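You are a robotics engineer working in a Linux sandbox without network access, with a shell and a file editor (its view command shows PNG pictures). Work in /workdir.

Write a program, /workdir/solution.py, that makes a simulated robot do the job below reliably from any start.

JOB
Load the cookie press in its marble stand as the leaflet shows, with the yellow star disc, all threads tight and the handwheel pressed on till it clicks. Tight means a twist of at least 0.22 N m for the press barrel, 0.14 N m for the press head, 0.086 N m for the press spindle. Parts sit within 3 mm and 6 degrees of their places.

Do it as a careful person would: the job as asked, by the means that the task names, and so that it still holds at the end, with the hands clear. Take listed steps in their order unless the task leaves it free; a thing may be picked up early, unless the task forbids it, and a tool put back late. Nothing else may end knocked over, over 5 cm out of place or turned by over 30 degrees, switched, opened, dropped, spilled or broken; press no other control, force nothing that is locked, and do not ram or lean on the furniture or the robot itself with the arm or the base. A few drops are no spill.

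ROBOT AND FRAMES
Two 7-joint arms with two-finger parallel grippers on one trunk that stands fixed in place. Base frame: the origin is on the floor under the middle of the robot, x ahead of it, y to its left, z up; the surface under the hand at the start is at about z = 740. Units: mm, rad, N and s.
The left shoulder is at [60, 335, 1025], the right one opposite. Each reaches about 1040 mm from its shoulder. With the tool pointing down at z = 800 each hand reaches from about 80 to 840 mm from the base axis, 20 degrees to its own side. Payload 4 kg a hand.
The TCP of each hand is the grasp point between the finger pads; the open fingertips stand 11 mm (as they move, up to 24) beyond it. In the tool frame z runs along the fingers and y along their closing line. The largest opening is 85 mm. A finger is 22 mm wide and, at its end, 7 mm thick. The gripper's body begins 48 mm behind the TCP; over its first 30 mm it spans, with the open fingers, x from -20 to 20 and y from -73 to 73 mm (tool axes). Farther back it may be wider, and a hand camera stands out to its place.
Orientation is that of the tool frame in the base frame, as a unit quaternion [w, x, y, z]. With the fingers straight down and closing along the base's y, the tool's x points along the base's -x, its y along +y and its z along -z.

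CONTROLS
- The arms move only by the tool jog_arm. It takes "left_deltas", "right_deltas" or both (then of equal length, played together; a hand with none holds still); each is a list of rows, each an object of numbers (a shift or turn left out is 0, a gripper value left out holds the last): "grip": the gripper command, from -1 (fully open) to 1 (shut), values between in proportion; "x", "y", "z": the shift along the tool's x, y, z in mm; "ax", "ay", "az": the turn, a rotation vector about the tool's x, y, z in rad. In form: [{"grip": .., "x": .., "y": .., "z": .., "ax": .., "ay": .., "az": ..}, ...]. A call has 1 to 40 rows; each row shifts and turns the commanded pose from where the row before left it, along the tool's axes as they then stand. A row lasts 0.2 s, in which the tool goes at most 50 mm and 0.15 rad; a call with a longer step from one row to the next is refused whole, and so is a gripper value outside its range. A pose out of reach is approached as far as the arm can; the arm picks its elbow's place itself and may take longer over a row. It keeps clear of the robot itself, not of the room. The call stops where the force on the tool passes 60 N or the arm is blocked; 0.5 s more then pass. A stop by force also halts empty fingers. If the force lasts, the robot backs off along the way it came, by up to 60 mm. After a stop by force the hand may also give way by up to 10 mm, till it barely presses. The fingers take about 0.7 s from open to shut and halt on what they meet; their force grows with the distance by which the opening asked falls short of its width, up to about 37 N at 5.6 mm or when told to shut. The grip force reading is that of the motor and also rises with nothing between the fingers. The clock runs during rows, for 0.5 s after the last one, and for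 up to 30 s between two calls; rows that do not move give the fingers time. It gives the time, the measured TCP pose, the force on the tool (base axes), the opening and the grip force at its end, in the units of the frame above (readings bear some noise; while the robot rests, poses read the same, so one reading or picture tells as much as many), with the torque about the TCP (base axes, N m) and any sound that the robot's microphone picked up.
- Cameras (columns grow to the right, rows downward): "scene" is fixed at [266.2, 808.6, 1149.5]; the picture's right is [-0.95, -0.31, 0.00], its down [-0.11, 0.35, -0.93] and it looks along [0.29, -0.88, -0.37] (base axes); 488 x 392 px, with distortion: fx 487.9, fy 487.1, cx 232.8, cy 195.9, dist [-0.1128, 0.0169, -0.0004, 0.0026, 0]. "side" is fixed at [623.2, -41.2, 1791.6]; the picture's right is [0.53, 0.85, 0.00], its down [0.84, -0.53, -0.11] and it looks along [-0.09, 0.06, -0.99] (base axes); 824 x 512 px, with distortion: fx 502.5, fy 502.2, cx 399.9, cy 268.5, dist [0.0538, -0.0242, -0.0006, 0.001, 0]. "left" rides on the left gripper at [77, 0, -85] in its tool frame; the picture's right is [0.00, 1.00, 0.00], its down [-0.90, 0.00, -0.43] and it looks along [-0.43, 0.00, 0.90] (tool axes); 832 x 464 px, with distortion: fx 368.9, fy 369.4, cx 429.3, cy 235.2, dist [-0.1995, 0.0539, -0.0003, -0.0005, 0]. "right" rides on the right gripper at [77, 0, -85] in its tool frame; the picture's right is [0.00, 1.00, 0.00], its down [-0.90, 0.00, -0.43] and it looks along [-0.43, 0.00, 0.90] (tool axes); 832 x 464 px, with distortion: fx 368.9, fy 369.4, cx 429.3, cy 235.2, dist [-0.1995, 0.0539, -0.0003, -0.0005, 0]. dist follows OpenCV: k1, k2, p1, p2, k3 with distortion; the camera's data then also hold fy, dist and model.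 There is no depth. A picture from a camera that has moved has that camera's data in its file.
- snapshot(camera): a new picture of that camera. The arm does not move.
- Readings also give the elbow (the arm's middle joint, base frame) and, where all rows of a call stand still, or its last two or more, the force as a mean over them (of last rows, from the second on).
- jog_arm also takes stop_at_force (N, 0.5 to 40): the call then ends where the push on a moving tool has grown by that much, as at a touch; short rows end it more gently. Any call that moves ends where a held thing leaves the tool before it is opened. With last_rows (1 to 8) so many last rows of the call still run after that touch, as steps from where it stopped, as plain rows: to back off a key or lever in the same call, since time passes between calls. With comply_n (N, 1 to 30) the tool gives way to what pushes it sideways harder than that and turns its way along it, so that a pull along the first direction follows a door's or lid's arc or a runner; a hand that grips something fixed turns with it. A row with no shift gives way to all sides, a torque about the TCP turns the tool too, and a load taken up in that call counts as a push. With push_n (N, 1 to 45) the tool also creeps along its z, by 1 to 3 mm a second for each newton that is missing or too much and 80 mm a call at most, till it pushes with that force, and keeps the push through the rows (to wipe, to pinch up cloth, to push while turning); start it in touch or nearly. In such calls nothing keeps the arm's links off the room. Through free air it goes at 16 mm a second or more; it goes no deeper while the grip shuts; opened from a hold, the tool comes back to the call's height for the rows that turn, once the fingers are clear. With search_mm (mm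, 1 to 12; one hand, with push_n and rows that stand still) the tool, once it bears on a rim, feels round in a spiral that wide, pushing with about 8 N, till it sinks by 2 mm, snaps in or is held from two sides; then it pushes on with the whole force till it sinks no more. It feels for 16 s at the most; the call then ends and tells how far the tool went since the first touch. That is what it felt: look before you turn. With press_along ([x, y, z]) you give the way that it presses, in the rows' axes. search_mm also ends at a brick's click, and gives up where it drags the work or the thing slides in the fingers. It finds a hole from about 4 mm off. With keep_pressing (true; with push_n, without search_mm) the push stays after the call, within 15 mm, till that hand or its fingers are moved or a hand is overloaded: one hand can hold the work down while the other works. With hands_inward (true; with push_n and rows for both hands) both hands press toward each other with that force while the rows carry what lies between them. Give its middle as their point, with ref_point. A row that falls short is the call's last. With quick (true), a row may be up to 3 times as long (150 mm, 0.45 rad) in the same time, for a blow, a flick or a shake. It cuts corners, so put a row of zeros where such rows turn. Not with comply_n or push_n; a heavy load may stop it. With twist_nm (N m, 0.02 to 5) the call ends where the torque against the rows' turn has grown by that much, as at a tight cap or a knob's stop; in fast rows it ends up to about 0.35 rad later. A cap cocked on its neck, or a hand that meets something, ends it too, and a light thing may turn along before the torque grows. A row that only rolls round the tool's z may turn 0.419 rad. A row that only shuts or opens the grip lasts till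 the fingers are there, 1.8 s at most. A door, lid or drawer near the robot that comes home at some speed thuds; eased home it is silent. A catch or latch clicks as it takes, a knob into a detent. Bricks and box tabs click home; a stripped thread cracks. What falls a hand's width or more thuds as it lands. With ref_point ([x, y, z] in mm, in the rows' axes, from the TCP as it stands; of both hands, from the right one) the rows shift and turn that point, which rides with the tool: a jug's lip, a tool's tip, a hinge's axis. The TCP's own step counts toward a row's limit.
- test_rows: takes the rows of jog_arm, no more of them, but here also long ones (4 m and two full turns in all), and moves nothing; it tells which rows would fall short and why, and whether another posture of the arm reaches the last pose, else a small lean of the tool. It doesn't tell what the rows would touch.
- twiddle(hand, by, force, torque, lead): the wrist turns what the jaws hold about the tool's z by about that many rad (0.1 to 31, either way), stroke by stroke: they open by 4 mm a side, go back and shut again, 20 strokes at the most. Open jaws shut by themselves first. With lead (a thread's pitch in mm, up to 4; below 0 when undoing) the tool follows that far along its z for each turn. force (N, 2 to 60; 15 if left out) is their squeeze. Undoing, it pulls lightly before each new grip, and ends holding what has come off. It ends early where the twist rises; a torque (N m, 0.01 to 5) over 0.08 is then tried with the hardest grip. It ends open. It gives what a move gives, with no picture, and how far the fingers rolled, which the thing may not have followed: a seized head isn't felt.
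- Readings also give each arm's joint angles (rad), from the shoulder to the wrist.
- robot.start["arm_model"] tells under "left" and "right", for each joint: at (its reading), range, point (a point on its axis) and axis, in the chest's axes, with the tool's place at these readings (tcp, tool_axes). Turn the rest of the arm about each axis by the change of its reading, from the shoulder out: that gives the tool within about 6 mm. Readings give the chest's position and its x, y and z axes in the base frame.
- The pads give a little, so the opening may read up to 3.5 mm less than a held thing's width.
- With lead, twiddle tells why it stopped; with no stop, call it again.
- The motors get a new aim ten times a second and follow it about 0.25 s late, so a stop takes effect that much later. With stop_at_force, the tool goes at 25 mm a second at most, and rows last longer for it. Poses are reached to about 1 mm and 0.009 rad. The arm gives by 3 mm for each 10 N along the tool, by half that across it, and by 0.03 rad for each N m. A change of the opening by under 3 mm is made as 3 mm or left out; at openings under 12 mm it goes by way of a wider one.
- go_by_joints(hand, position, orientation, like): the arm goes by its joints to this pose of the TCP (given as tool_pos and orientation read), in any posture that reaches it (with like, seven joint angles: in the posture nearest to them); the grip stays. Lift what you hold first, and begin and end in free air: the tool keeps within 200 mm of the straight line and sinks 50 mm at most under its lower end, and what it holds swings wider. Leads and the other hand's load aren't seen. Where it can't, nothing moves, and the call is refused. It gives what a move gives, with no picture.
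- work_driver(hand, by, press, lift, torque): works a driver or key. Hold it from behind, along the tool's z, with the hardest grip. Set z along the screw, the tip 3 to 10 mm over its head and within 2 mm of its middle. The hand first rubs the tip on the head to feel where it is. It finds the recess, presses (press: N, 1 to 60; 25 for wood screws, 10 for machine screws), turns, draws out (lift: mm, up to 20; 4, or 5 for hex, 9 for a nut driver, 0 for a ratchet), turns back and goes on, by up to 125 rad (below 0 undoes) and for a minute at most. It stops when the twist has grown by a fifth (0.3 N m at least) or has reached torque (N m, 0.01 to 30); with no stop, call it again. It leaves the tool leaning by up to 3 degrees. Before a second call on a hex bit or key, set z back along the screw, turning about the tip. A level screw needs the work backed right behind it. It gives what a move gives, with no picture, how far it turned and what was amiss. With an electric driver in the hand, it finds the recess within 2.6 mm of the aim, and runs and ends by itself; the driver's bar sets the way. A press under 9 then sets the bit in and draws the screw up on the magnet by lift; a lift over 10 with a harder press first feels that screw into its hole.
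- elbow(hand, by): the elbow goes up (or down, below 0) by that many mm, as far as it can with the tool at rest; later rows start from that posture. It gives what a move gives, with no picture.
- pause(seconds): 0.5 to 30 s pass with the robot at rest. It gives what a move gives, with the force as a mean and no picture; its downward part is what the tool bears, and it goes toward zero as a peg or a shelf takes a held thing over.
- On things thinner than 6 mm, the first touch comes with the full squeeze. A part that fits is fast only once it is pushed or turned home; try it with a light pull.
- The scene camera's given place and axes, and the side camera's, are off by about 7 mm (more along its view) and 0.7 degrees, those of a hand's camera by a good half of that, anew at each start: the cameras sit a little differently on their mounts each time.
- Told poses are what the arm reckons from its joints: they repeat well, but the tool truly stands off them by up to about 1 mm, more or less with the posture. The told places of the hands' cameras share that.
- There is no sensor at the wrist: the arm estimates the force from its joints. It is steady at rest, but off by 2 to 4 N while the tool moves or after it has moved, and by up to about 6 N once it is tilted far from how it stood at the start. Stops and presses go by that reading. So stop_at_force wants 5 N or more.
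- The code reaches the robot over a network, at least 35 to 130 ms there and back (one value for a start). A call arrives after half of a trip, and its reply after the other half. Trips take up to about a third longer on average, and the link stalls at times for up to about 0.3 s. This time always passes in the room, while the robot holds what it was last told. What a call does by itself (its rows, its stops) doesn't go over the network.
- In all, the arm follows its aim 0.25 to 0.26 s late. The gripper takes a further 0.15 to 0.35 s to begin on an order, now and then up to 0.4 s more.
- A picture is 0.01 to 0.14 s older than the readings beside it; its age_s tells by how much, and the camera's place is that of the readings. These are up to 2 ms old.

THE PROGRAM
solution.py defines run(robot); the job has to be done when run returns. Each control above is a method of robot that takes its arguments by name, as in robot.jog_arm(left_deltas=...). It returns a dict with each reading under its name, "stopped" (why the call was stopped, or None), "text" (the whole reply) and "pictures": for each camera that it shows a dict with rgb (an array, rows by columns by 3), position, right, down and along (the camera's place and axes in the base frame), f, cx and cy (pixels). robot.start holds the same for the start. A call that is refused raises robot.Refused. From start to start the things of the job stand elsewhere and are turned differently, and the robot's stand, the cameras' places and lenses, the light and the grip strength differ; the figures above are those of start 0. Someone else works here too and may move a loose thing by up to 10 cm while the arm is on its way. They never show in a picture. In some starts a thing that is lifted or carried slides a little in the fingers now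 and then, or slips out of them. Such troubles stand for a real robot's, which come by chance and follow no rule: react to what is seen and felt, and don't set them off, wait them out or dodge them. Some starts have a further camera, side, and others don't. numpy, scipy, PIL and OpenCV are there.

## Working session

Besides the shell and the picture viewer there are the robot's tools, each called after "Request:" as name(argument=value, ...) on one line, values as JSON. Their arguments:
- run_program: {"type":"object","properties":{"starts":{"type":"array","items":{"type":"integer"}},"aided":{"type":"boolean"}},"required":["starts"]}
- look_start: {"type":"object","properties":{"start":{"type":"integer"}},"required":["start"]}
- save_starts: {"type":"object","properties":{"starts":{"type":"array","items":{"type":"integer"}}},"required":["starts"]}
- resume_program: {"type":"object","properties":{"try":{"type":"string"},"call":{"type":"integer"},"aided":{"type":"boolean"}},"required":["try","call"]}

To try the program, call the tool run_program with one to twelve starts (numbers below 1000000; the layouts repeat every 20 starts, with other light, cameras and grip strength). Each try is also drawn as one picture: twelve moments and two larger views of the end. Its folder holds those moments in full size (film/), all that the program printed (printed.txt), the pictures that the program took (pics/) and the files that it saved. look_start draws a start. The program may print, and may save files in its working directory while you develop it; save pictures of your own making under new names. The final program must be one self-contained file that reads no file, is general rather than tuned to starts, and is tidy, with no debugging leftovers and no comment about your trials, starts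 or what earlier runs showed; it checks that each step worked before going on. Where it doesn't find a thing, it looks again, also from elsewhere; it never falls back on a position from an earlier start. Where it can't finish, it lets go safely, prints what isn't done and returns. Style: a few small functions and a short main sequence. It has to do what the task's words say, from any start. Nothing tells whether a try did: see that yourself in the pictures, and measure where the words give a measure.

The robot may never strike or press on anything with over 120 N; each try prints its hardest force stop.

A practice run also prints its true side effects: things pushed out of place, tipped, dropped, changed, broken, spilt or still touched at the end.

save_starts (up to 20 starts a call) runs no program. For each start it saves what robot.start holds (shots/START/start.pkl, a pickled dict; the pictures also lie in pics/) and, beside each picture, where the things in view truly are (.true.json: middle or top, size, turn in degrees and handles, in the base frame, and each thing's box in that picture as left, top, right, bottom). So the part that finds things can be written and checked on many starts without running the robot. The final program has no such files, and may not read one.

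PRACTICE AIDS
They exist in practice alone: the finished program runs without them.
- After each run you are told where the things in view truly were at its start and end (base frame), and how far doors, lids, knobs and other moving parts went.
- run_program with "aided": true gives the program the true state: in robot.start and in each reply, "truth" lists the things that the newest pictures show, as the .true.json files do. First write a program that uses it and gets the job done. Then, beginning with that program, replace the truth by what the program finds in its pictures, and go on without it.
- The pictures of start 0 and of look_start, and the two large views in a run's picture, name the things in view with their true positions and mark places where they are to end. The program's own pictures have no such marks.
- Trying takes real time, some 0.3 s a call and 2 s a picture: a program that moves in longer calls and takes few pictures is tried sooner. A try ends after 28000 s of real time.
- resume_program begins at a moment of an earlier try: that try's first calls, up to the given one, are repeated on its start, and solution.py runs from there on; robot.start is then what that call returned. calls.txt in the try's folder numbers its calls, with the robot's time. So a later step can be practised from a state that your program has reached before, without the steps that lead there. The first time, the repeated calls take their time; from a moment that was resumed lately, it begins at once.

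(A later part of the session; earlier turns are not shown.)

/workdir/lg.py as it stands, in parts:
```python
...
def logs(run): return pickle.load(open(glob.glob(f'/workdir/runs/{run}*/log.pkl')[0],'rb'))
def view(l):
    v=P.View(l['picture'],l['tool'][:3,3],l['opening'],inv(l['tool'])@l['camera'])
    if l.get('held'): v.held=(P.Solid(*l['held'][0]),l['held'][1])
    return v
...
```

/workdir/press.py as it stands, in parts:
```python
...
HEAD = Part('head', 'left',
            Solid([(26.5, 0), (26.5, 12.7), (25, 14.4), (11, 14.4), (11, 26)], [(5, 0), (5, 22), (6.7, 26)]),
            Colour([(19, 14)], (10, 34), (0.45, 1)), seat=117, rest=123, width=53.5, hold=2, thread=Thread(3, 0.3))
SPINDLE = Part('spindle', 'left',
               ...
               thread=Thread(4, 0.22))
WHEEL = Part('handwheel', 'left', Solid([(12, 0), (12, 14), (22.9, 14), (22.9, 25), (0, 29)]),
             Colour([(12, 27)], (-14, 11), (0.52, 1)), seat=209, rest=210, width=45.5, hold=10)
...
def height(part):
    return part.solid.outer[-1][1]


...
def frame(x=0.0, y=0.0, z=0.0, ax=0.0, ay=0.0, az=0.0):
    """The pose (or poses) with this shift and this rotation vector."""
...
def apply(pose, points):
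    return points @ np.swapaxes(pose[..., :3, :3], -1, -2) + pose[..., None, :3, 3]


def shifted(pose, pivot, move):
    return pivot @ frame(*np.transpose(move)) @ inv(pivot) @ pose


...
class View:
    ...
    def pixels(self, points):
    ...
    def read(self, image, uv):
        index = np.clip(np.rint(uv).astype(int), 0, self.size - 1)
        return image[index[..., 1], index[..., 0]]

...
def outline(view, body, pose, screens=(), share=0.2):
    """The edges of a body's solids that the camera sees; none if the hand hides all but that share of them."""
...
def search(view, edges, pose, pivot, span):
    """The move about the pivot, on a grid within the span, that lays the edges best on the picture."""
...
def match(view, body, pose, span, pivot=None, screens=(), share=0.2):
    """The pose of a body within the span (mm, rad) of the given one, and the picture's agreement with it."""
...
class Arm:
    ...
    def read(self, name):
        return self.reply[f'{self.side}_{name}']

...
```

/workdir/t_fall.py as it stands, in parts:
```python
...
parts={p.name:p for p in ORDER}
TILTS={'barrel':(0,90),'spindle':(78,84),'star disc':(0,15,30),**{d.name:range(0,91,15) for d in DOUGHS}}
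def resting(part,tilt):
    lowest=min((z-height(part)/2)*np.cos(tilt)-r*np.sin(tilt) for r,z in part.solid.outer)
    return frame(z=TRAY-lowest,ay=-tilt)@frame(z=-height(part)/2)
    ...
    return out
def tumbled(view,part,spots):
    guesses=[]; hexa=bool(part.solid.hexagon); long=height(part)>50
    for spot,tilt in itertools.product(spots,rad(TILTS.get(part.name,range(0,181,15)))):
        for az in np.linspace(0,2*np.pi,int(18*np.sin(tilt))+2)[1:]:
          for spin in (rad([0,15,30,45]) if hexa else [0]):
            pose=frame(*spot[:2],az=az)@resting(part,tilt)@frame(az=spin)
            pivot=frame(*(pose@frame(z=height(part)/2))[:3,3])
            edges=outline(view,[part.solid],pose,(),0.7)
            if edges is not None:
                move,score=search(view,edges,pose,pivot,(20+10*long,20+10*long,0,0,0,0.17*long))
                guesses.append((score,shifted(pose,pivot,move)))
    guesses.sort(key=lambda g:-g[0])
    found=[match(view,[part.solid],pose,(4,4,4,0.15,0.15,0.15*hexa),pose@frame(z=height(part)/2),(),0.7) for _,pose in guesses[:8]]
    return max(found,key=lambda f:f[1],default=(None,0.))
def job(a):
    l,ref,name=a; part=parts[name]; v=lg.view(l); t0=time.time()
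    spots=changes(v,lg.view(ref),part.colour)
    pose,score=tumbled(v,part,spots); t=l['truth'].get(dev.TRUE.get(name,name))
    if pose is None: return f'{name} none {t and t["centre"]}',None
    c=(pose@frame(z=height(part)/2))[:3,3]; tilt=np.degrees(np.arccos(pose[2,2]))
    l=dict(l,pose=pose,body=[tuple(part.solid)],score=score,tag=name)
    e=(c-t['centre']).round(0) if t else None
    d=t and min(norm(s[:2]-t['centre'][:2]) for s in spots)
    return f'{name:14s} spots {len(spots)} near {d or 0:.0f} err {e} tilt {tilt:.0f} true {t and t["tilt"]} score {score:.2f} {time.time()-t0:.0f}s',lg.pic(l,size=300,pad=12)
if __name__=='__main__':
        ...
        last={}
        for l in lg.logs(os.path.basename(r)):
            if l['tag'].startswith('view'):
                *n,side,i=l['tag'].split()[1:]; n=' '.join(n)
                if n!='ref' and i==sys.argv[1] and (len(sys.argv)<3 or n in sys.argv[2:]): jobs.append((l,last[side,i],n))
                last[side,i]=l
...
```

View /workdir/tmp/lg.png

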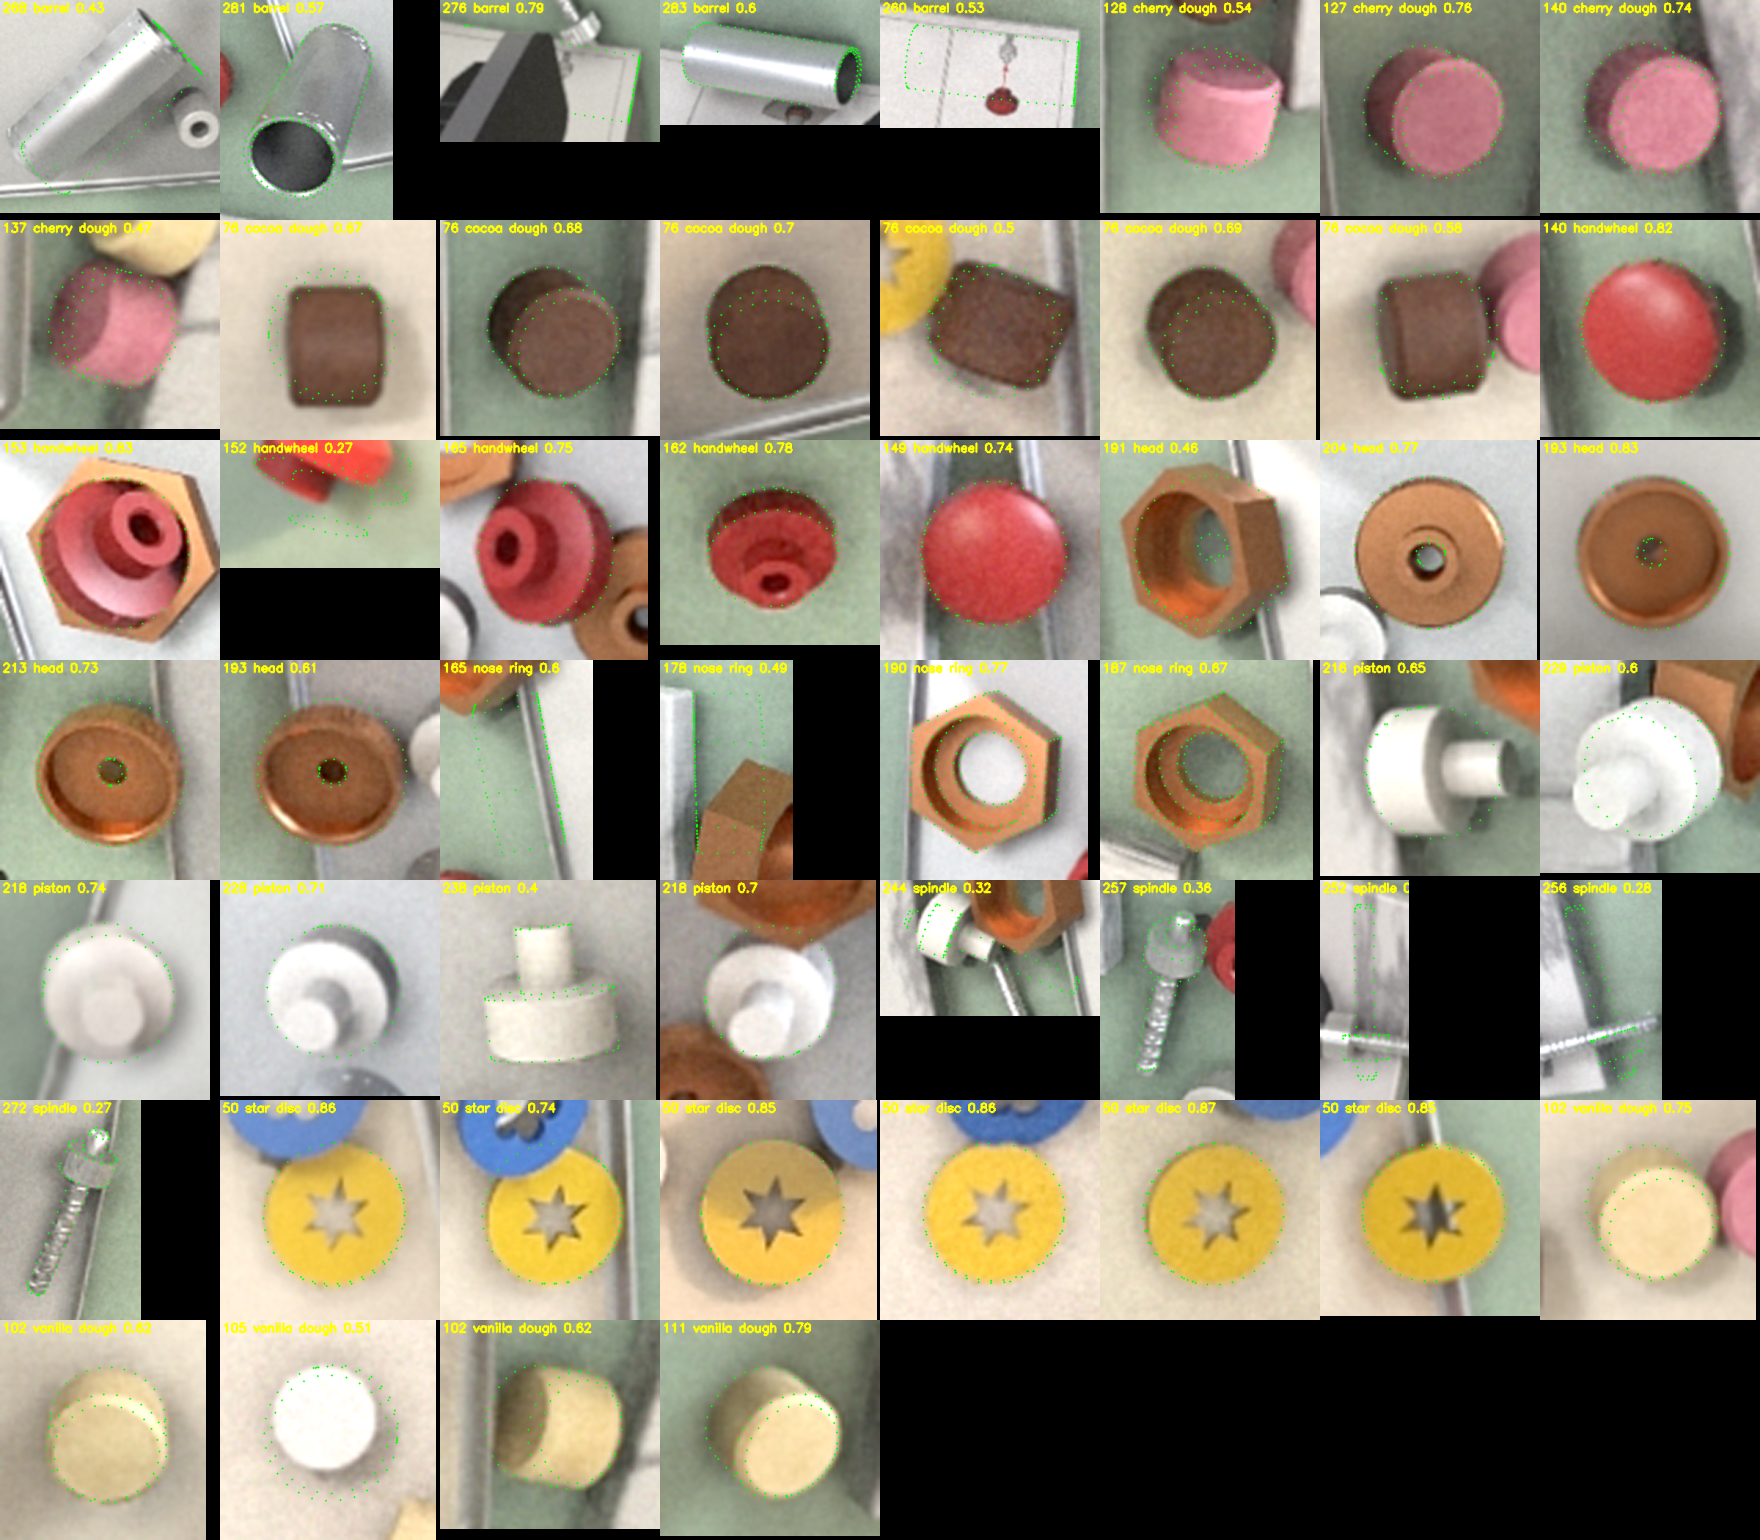

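```bash
cd /workdir && python3 - <<'E'
s=open('press.py').read()
def rep(a,b):
    global s
    assert s.count(a)==1,(s.count(a),a)
    s=s.replace(a,b)
rep("[(5, 0), (5, 22), (6.7, 26)])","\n                  [(22.6, 0), (22.6, 6), (5, 6), (5, 22), (6.7, 26)])")
rep("(11, 14.4), (11, 26)], \n","(11, 14.4), (11, 26)],\n")
rep("(22.9, 25), (0, 29)])","(22.9, 25), (0, 29)], [(5.5, 0), (5.5, 11)])")
open('press.py','w').write(s)
s=open('t_fall.py').read()
a=s.index('def tumbled'); b=s.index('def job')
s=s[:a]+'''BASE=float(os.environ.get('BASE',0.15))
def distinct(view,edges,pose):
    return edges[np.unique(view.pixels(apply(pose,edges[:,:3]))//2.5,axis=0,return_index=True)[1]]
def evidence(view,part,pose,span):
    edges=outline(view,[part.solid],pose,(),0.5)
    if edges is None: return 0,pose
    edges=distinct(view,edges,pose); pivot=frame(*(pose@frame(z=height(part)/2))[:3,3])
    move,score=search(view,edges,pose,pivot,span)
    return (score-BASE)*len(edges),shifted(pose,pivot,move)
def tumbled(views,part,spots):
    guesses=[]; hexa=bool(part.solid.hexagon); long=height(part)>50
    for spot,tilt in itertools.product(spots,rad(TILTS.get(part.name,range(0,181,10)))):
        for az in np.linspace(0,2*np.pi,int(35*np.sin(tilt))+2)[1:]:
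          for spin in (rad([0,20,40]) if hexa else [0]):
            pose=frame(*spot[:2],az=az)@resting(part,tilt)@frame(az=spin)
            s0,p0=evidence(views[0],part,pose,(20+20*long,20+20*long,0,0,0,0.09*long))
            guesses.append((s0,p0))
    guesses.sort(key=lambda g:-g[0])
    g2=[(s+sum(evidence(v,part,p,(8,8,0,0,0,0))[0] for v in views[1:]),p) for s,p in guesses[:60]]
    g2.sort(key=lambda g:-g[0]); found=[]
    for _,pose in g2[:6]:
        pose,sc=match(views[0],[part.solid],pose,(2,2,4,0.08,0.08,0.15*hexa),pose@frame(z=height(part)/2),(),0.5)
        found.append((pose,sum(evidence(v,part,pose,(k,k,0,0,0,0))[0] for v,k in zip(views,(1,8,8))),sc))
    return max(found,key=lambda f:f[1],default=(None,0.,0))
'''+s[b:]
s=s.replace("l,ref,name=a;","l,ref,name,l2=a;").replace("pose,score=tumbled(v,part,spots)","pose,ev,score=tumbled([v,lg.view(l2)],part,spots)").replace("score {score:.2f}","score {score:.2f} ev {ev:.0f}")
s=s.replace("range(0,91,15)","range(0,91,10)").replace("(0,15,30)","(0,10,20,30)")
s=s.replace("for l in lg.logs(os.path.basename(r)):","LL=lg.logs(os.path.basename(r))\n        for k,l in enumerate(LL):").replace("jobs.append((l,last[side,i],n))","jobs.append((l,last[side,i],n,LL[k+1 if i=='0' else k-1]))")
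s=s.replace("count=4","count=3")
open('t_fall.py','w').write(s)
E
export OMP_NUM_THREADS=1 OPENBLAS_NUM_THREADS=1; time timeout 575 python3 t_fall.py 0
```

```text
barrel         spots 3 near 32 err [-1. -2.  1.] tilt 96 true 90 score 0.52 ev 78 7s
barrel         spots 3 near 7 err [-1. -0.  0.] tilt 0 true 0 score 0.56 ev 138 8s
barrel         spots 3 near 23 err [-1.  1. -1.] tilt 89 true 90 score 0.45 ev 77 9s
barrel         spots 3 near 49 err [-2.  3.  3.] tilt 89 true 90 score 0.60 ev 108 5s
barrel         spots 3 near 83 err [114. -34.  -0.] tilt 94 true 90 score 0.42 ev 81 6s
cherry dough   spots 1 near 1 err [-4. -3.  6.] tilt 29 true 90 score 0.51 ev 67 2s
cherry dough   spots 1 near 2 err [-0. -1.  3.] tilt 0 true 0 score 0.76 ev 108 2s
cherry dough   spots 1 near 2 err [-2. -3.  6.] tilt 9 true 0 score 0.69 ev 98 2s
cherry dough   spots 1 near 3 err [-3. -1.  6.] tilt 19 true 90 score 0.43 ev 52 2s
cocoa dough    spots 1 near 4 err [-1. -1.  1.] tilt 21 true 90 score 0.63 ev 83 2s
cocoa dough    spots 1 near 4 err [-3. -3.  5.] tilt 1 true 0 score 0.67 ev 91 2s
cocoa dough    spots 2 near 2 err [-0. -0.  2.] tilt 1 true 180 score 0.70 ev 93 3s
cocoa dough    spots 1 near 1 err [ 1. -5. -1.] tilt 19 true 90 score 0.47 ev 69 2s
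cocoa dough    spots 1 near 2 err [0. 1. 1.] tilt 2 true 0 score 0.69 ev 83 2s
cocoa dough    spots 1 near 3 err [-2. -5.  3.] tilt 37 true 90 score 0.57 ev 64 2s
handwheel      spots 2 near 5 err [-2. -1.  2.] tilt 4 true 0 score 0.79 ev 100 7s
handwheel      spots 1 near 8 err [-1. -1. -5.] tilt 134 true 127 score 0.69 ev 144 5s
handwheel      spots 1 near 7 err [-0. 18.  5.] tilt 130 true 90 score 0.00 ev 0 4s
handwheel      spots 1 near 4 err [ 1. -0. -2.] tilt 146 true 145 score 0.71 ev 156 4s
handwheel      spots 3 near 5 err [-1. -1.  3.] tilt 179 true 180 score 0.66 ev 55 8s
handwheel      spots 1 near 3 err [-0. -0. -0.] tilt 16 true 15 score 0.74 ev 78 4s
head           spots 3 near 4 err [-135.  199.   -6.] tilt 168 true 31 score 0.46 ev 137 14s
head           spots 2 near 6 err [-2. -1.  4.] tilt 4 true 0 score 0.73 ev 198 10s
head           spots 3 near 4 err [1. 3. 3.] tilt 141 true 180 score 0.73 ev 199 16s
head           spots 3 near 0 err None tilt 179 true None score 0.60 ev 139 13s
head           spots 3 near 1 err [-5.  2.  4.] tilt 168 true 180 score 0.52 ev 132 12s
nose ring      spots 3 near 14 err [-1.  0.  3.] tilt 19 true 18 score 0.58 ev 241 48s
nose ring      spots 3 near 8 err [-2.  1.  2.] tilt 91 true 90 score 0.66 ev 120 44s
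nose ring      spots 3 near 18 err [ 0.  0. -0.] tilt 1 true 0 score 0.76 ev 308 47s
nose ring      spots 3 near 16 err [-1.  2.  4.] tilt 2 true 0 score 0.65 ev 208 43s
piston         spots 3 near 13 err [-2.  4.  7.] tilt 84 true 90 score 0.51 ev 72 8s
piston         spots 3 near 28 err [  9. -18. -46.] tilt 151 true 0 score 0.50 ev 40 8s
piston         spots 3 near 8 err [-1.  0. -0.] tilt 16 true 17 score 0.69 ev 99 5s
piston         spots 3 near 25 err [ 1.  1. -0.] tilt 2 true 0 score 0.67 ev 94 7s
piston         spots 3 near 16 err [ 3.  0. -1.] tilt 102 true 90 score 0.39 ev 55 7s
piston         spots 3 near 12 err [-1.  0.  1.] tilt 1 true 0 score 0.66 ev 76 9s
spindle        spots 3 near 21 err [-4.  5.  4.] tilt 81 true 84 score 0.26 ev 40 10s
spindle        spots 3 near 4 err [-5.  2.  4.] tilt 81 true 84 score 0.35 ev 38 9s
spindle        spots 3 near 14 err [-6. -1. -9.] tilt 77 true 77 score 0.20 ev 37 11s
spindle        spots 3 near 15 err [-27.   7. -10.] tilt 79 true 78 score 0.21 ev 23 10s
spindle        spots 3 near 100 err [118.  14.  -1.] tilt 85 true 84 score 0.16 ev 15 4s
star disc      spots 1 near 2 err [-0. -0.  2.] tilt 3 true 0 score 0.80 ev 85 1s
star disc      spots 1 near 3 err [-2. -1.  7.] tilt 14 true 0 score 0.73 ev 71 1s
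star disc      spots 1 near 11 err [ 1. -1.  4.] tilt 11 true 0 score 0.84 ev 85 1s
star disc      spots 1 near 3 err [ 1. -0. -1.] tilt 1 true 0 score 0.85 ev 85 1s
star disc      spots 1 near 5 err [-1. -1.  5.] tilt 12 true 0 score 0.86 ev 89 1s
star disc      spots 1 near 4 err [ 0. -1. -1.] tilt 16 true 17 score 0.84 ev 81 1s
vanilla dough  spots 3 near 14 err [-3. -1.  4.] tilt 6 true 0 score 0.73 ev 96 5s
vanilla dough  spots 3 near 16 err [0. 0. 1.] tilt 6 true 0 score 0.59 ev 72 5s
vanilla dough  spots 3 near 4 err [-40. -21.  -5.] tilt 10 true 90 score 0.49 ev 61 7s
vanilla dough  spots 3 near 5 err [-1. -2.  5.] tilt 90 true 90 score 0.54 ev 66 5s
vanilla dough  spots 3 near 3 err [-3. -5.  6.] tilt 6 true 0 score 0.78 ev 100 5s
real	3m54.575s
user	7m37.457s
sys	0m1.773s
```

```bash
cd /workdir && python3 - <<'E'
s=open('t_fall.py').read()
s=s.replace("def job(a):","""def sharpen(v):
    gx, gy = np.gradient(v.rgb, axis=1), np.gradient(v.rgb, axis=0)
    xx, yy, xy = (gx * gx).sum(2), (gy * gy).sum(2), (gx * gy).sum(2)
    k=int(os.environ.get('K',5))
    field = np.dstack([xx - yy, 2 * xy]) / (cv2.dilate(xx + yy,np.ones((k,k))) + (2.5 * v.noise) ** 2)[..., None]
    v.field = cv2.GaussianBlur(field.astype(np.float32), (0, 0), 0.8)
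    return v
def job(a):""").replace("tumbled([v,lg.view(l2)]","tumbled([sharpen(v),sharpen(lg.view(l2))]")
open('t_fall.py','w').write(s)
E
export OMP_NUM_THREADS=1 OPENBLAS_NUM_THREADS=1; time BASE=0.08 K=5 timeout 575 python3 t_fall.py 0
```

```text
barrel         spots 3 near 32 err [15. 19. -1.] tilt 94 true 90 score 0.24 ev 47 8s
barrel         spots 3 near 7 err [-1. -0.  0.] tilt 0 true 0 score 0.28 ev 65 8s
barrel         spots 3 near 23 err [ 20. -18.   1.] tilt 88 true 90 score 0.21 ev 49 8s
barrel         spots 3 near 49 err [-2.  3.  3.] tilt 89 true 90 score 0.35 ev 73 5s
barrel         spots 3 near 83 err [114. -34.  -0.] tilt 86 true 90 score 0.32 ev 69 6s
cherry dough   spots 1 near 1 err [-3. -2.  4.] tilt 89 true 90 score 0.34 ev 40 2s
cherry dough   spots 1 near 2 err [-0. -1.  3.] tilt 0 true 0 score 0.43 ev 58 2s
cherry dough   spots 1 near 2 err [-0. -2.  4.] tilt 1 true 0 score 0.43 ev 58 2s
cherry dough   spots 1 near 3 err [-2.  0.  4.] tilt 20 true 90 score 0.25 ev 30 2s
cocoa dough    spots 1 near 4 err [-0.  5. -0.] tilt 32 true 90 score 0.35 ev 41 2s
cocoa dough    spots 1 near 4 err [-3. -3.  5.] tilt 1 true 0 score 0.40 ev 53 2s
cocoa dough    spots 2 near 2 err [-0. -0.  2.] tilt 1 true 180 score 0.42 ev 58 3s
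cocoa dough    spots 1 near 1 err [ 1. -4. -4.] tilt 11 true 90 score 0.27 ev 34 2s
cocoa dough    spots 1 near 2 err [0. 1. 1.] tilt 2 true 0 score 0.41 ev 52 2s
cocoa dough    spots 1 near 3 err [ 0. -0. -1.] tilt 90 true 90 score 0.25 ev 35 2s
handwheel      spots 2 near 5 err [-2.  1.  4.] tilt 1 true 0 score 0.50 ev 68 7s
handwheel      spots 1 near 8 err [-0. -2. -2.] tilt 123 true 127 score 0.36 ev 65 4s
handwheel      spots 1 near 7 err [ 2. 18.  5.] tilt 130 true 90 score 0.00 ev 0 3s
handwheel      spots 1 near 4 err [ 1. -0. -2.] tilt 146 true 145 score 0.45 ev 101 4s
handwheel      spots 3 near 5 err [-1. -1.  3.] tilt 179 true 180 score 0.42 ev 37 7s
handwheel      spots 1 near 3 err [-0. -0. -0.] tilt 16 true 15 score 0.50 ev 56 4s
head           spots 3 near 4 err [-135.  198.   -8.] tilt 168 true 31 score 0.26 ev 86 13s
head           spots 2 near 6 err [-1. -1.  1.] tilt 0 true 0 score 0.36 ev 98 9s
head           spots 3 near 4 err [-1.  1.  2.] tilt 169 true 180 score 0.47 ev 114 15s
head           spots 3 near 0 err None tilt 179 true None score 0.36 ev 84 12s
head           spots 3 near 1 err [-3.  2.  1.] tilt 167 true 180 score 0.29 ev 74 12s
nose ring      spots 3 near 14 err [-1.  0.  3.] tilt 19 true 18 score 0.38 ev 161 46s
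nose ring      spots 3 near 8 err [-2.  1.  2.] tilt 91 true 90 score 0.40 ev 77 43s
nose ring      spots 3 near 18 err [ 0.  0. -0.] tilt 1 true 0 score 0.47 ev 204 49s
nose ring      spots 3 near 16 err [-1.  2.  3.] tilt 1 true 0 score 0.44 ev 152 43s
piston         spots 3 near 13 err [-1.  0.  3.] tilt 91 true 90 score 0.32 ev 48 8s
piston         spots 3 near 28 err [ 11. -15. -47.] tilt 178 true 0 score 0.31 ev 19 8s
piston         spots 3 near 8 err [-1.  0. -1.] tilt 16 true 17 score 0.42 ev 59 6s
piston         spots 3 near 25 err [ 1.  1. -0.] tilt 2 true 0 score 0.41 ev 60 7s
piston         spots 3 near 16 err [ 3.  0. -1.] tilt 102 true 90 score 0.23 ev 35 8s
piston         spots 3 near 12 err [-1.  0.  1.] tilt 1 true 0 score 0.40 ev 48 9s
spindle        spots 3 near 21 err [ -6. -49.   4.] tilt 79 true 84 score 0.15 ev 24 11s
spindle        spots 3 near 4 err [-9.  5.  9.] tilt 80 true 84 score 0.16 ev 12 9s
spindle        spots 3 near 14 err [-5. -1. -9.] tilt 76 true 77 score 0.13 ev 40 10s
spindle        spots 3 near 15 err [-25.   4. -15.] tilt 80 true 78 score 0.21 ev 19 10s
spindle        spots 3 near 100 err [74. 21. -1.] tilt 84 true 84 score 0.09 ev 12 4s
star disc      spots 1 near 2 err [-0. -0.  2.] tilt 3 true 0 score 0.58 ev 64 1s
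star disc      spots 1 near 3 err [-1. -1.  6.] tilt 14 true 0 score 0.46 ev 47 1s
star disc      spots 1 near 11 err [ 1. -1.  4.] tilt 11 true 0 score 0.55 ev 63 1s
star disc      spots 1 near 3 err [ 1. -0. -1.] tilt 1 true 0 score 0.63 ev 67 1s
star disc      spots 1 near 5 err [-0. -0.  3.] tilt 4 true 0 score 0.64 ev 69 1s
star disc      spots 1 near 4 err [ 0. -1. -1.] tilt 16 true 17 score 0.62 ev 59 1s
vanilla dough  spots 3 near 14 err [-2. -1.  3.] tilt 4 true 0 score 0.41 ev 52 6s
vanilla dough  spots 3 near 16 err [0. 0. 1.] tilt 6 true 0 score 0.32 ev 41 5s
vanilla dough  spots 3 near 4 err [-40. -21.  -5.] tilt 10 true 90 score 0.29 ev 37 7s
vanilla dough  spots 3 near 5 err [-1. -2.  5.] tilt 90 true 90 score 0.33 ev 39 6s
vanilla dough  spots 3 near 3 err [-3. -5.  6.] tilt 1 true 0 score 0.47 ev 60 5s
real	3m49.929s
user	7m28.988s
sys	0m1.943s
```

```bash
cd /workdir; ls; wc -l press.py; cat solution.py; cat dev.py
```

```text
__pycache__
cal0.py
chk.py
dev.py
dv.py
exp.py
fing0.py
lg.py
lib0.py
lib1.py
pics
press.py
press_v1.py
press_v2.py
press_v3.py
runs
shapes.py
shots
show.py
show2.py
solution.py
start0
t_abs.py
t_col.py
t_col2.py
t_fall.py
t_fing.py
t_fix.py
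t_fix2.py
t_held.py
t_prof.py
t_prof2.py
t_prof3.py
t_scan.py
t_shape.py
t_shape2.py
t_sp.py
t_squash.py
tmp
vis.py
vis0.py
845 press.py
import sys; sys.path.insert(0,'/workdir')
import dev, exp
def run(robot): dev.run(robot, exp.main)
"""Practice wrapper: logs calls and notes, saves views."""
import numpy as np, pickle, traceback, time, cv2
import press, dv, builtins
OUT=[None]
def print(*a,**k):
    if OUT[0] is None: OUT[0]=open('notes.txt','a')
    builtins.print(*a,file=OUT[0],flush=True)
TRUE={'barrel':'press barrel','piston':'press piston','head':'press head','spindle':'press spindle','handwheel':'press handwheel'}
class Proxy:
    def __init__(s,r): s.r=r; s.start=r.start; s.Refused=r.Refused; s.t=0; s.n=0; s.truth={}; s.views=[]
    def __getattr__(s,k):
        def f(**a):
            r=getattr(s.r,k)(**a); s.n+=1; s.t=r.get('time',s.t)
            if k=='snapshot': s.truth={t['name']:t for t in r.get('truth') or []}
            ex=[l for l in r['text'].split('\n') if not l.startswith(('time','left_','right_','chest','left j','right j','picture','Picture')) and l.strip()]
            if ex and k!='snapshot': print(f'      [{s.n}] {k}:',' | '.join(ex)[:130])
            return r
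        return f
def fmt(a):
    if isinstance(a,np.ndarray) and a.shape==(4,4): return '(%.1f %.1f %.1f yaw %.1f)'%(*a[:3,3],np.degrees(press.yaw(a)))
    if isinstance(a,np.ndarray) and a.shape==(6,): return '[%.2f %.2f %.2f | %.2f %.2f %.2f]'%(*a[:3],*np.degrees(a[3:]))
    if isinstance(a,(float,np.floating)): return '%.2f'%a
    return str(a)
def run(robot,main=None):
    P=Proxy(robot); log=[]
    def note(*a,view=None,body=None,pose=None,screens=(),truth=None):
        print(f'{P.t:6.1f} [{P.n}]',*map(fmt,a))
        if view is not None:
            log.append(dict(tag=' '.join(map(str,a[:2])),n=P.n,picture={k:v for k,v in view.lens.items()},tool=view.tool,camera=view.camera,opening=view.opening,held=view.held and (tuple(view.held[0]),view.held[1]),body=[tuple(b) for b in body or []],pose=pose,screens=[tuple(b) for b in screens],truth=P.truth,score=a[-1]))
            if truth:
                t=P.truth.get(TRUE.get(truth,truth)); st=P.truth.get('marble stand')
                if t: print('         TRUE',t['centre'][:2],t['foot_top_z'],'yaw',t['yaw'],'tilt',t['tilt'],'stand',st and (st['centre'][:2],st['yaw']),'est',None if pose is None else pose[:3,3].round(1))
    press.note=note
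    def loud(*a):
        print('!!!',f'{P.t:6.1f} [{P.n}]',*a); name=str(a[0]).split(':')[0]; name=TRUE.get(name,name); t=None
        if robot.start.get('truth'):
            P.pause(seconds=1.5); P.snapshot(camera='scene'); t=P.truth.get(name); t=t and (t['centre'],'tilt',t['tilt']); print('!!!   lies',t)
        builtins.print(f'{P.t:6.1f} [{P.n}]',str(a[0])[:90],t)
    press.print=loud
    try: (main or press.run)(P)
    except Exception: print(traceback.format_exc()); builtins.print(traceback.format_exc()[-300:])
    finally: pickle.dump(log,open('log.pkl','wb'))
```

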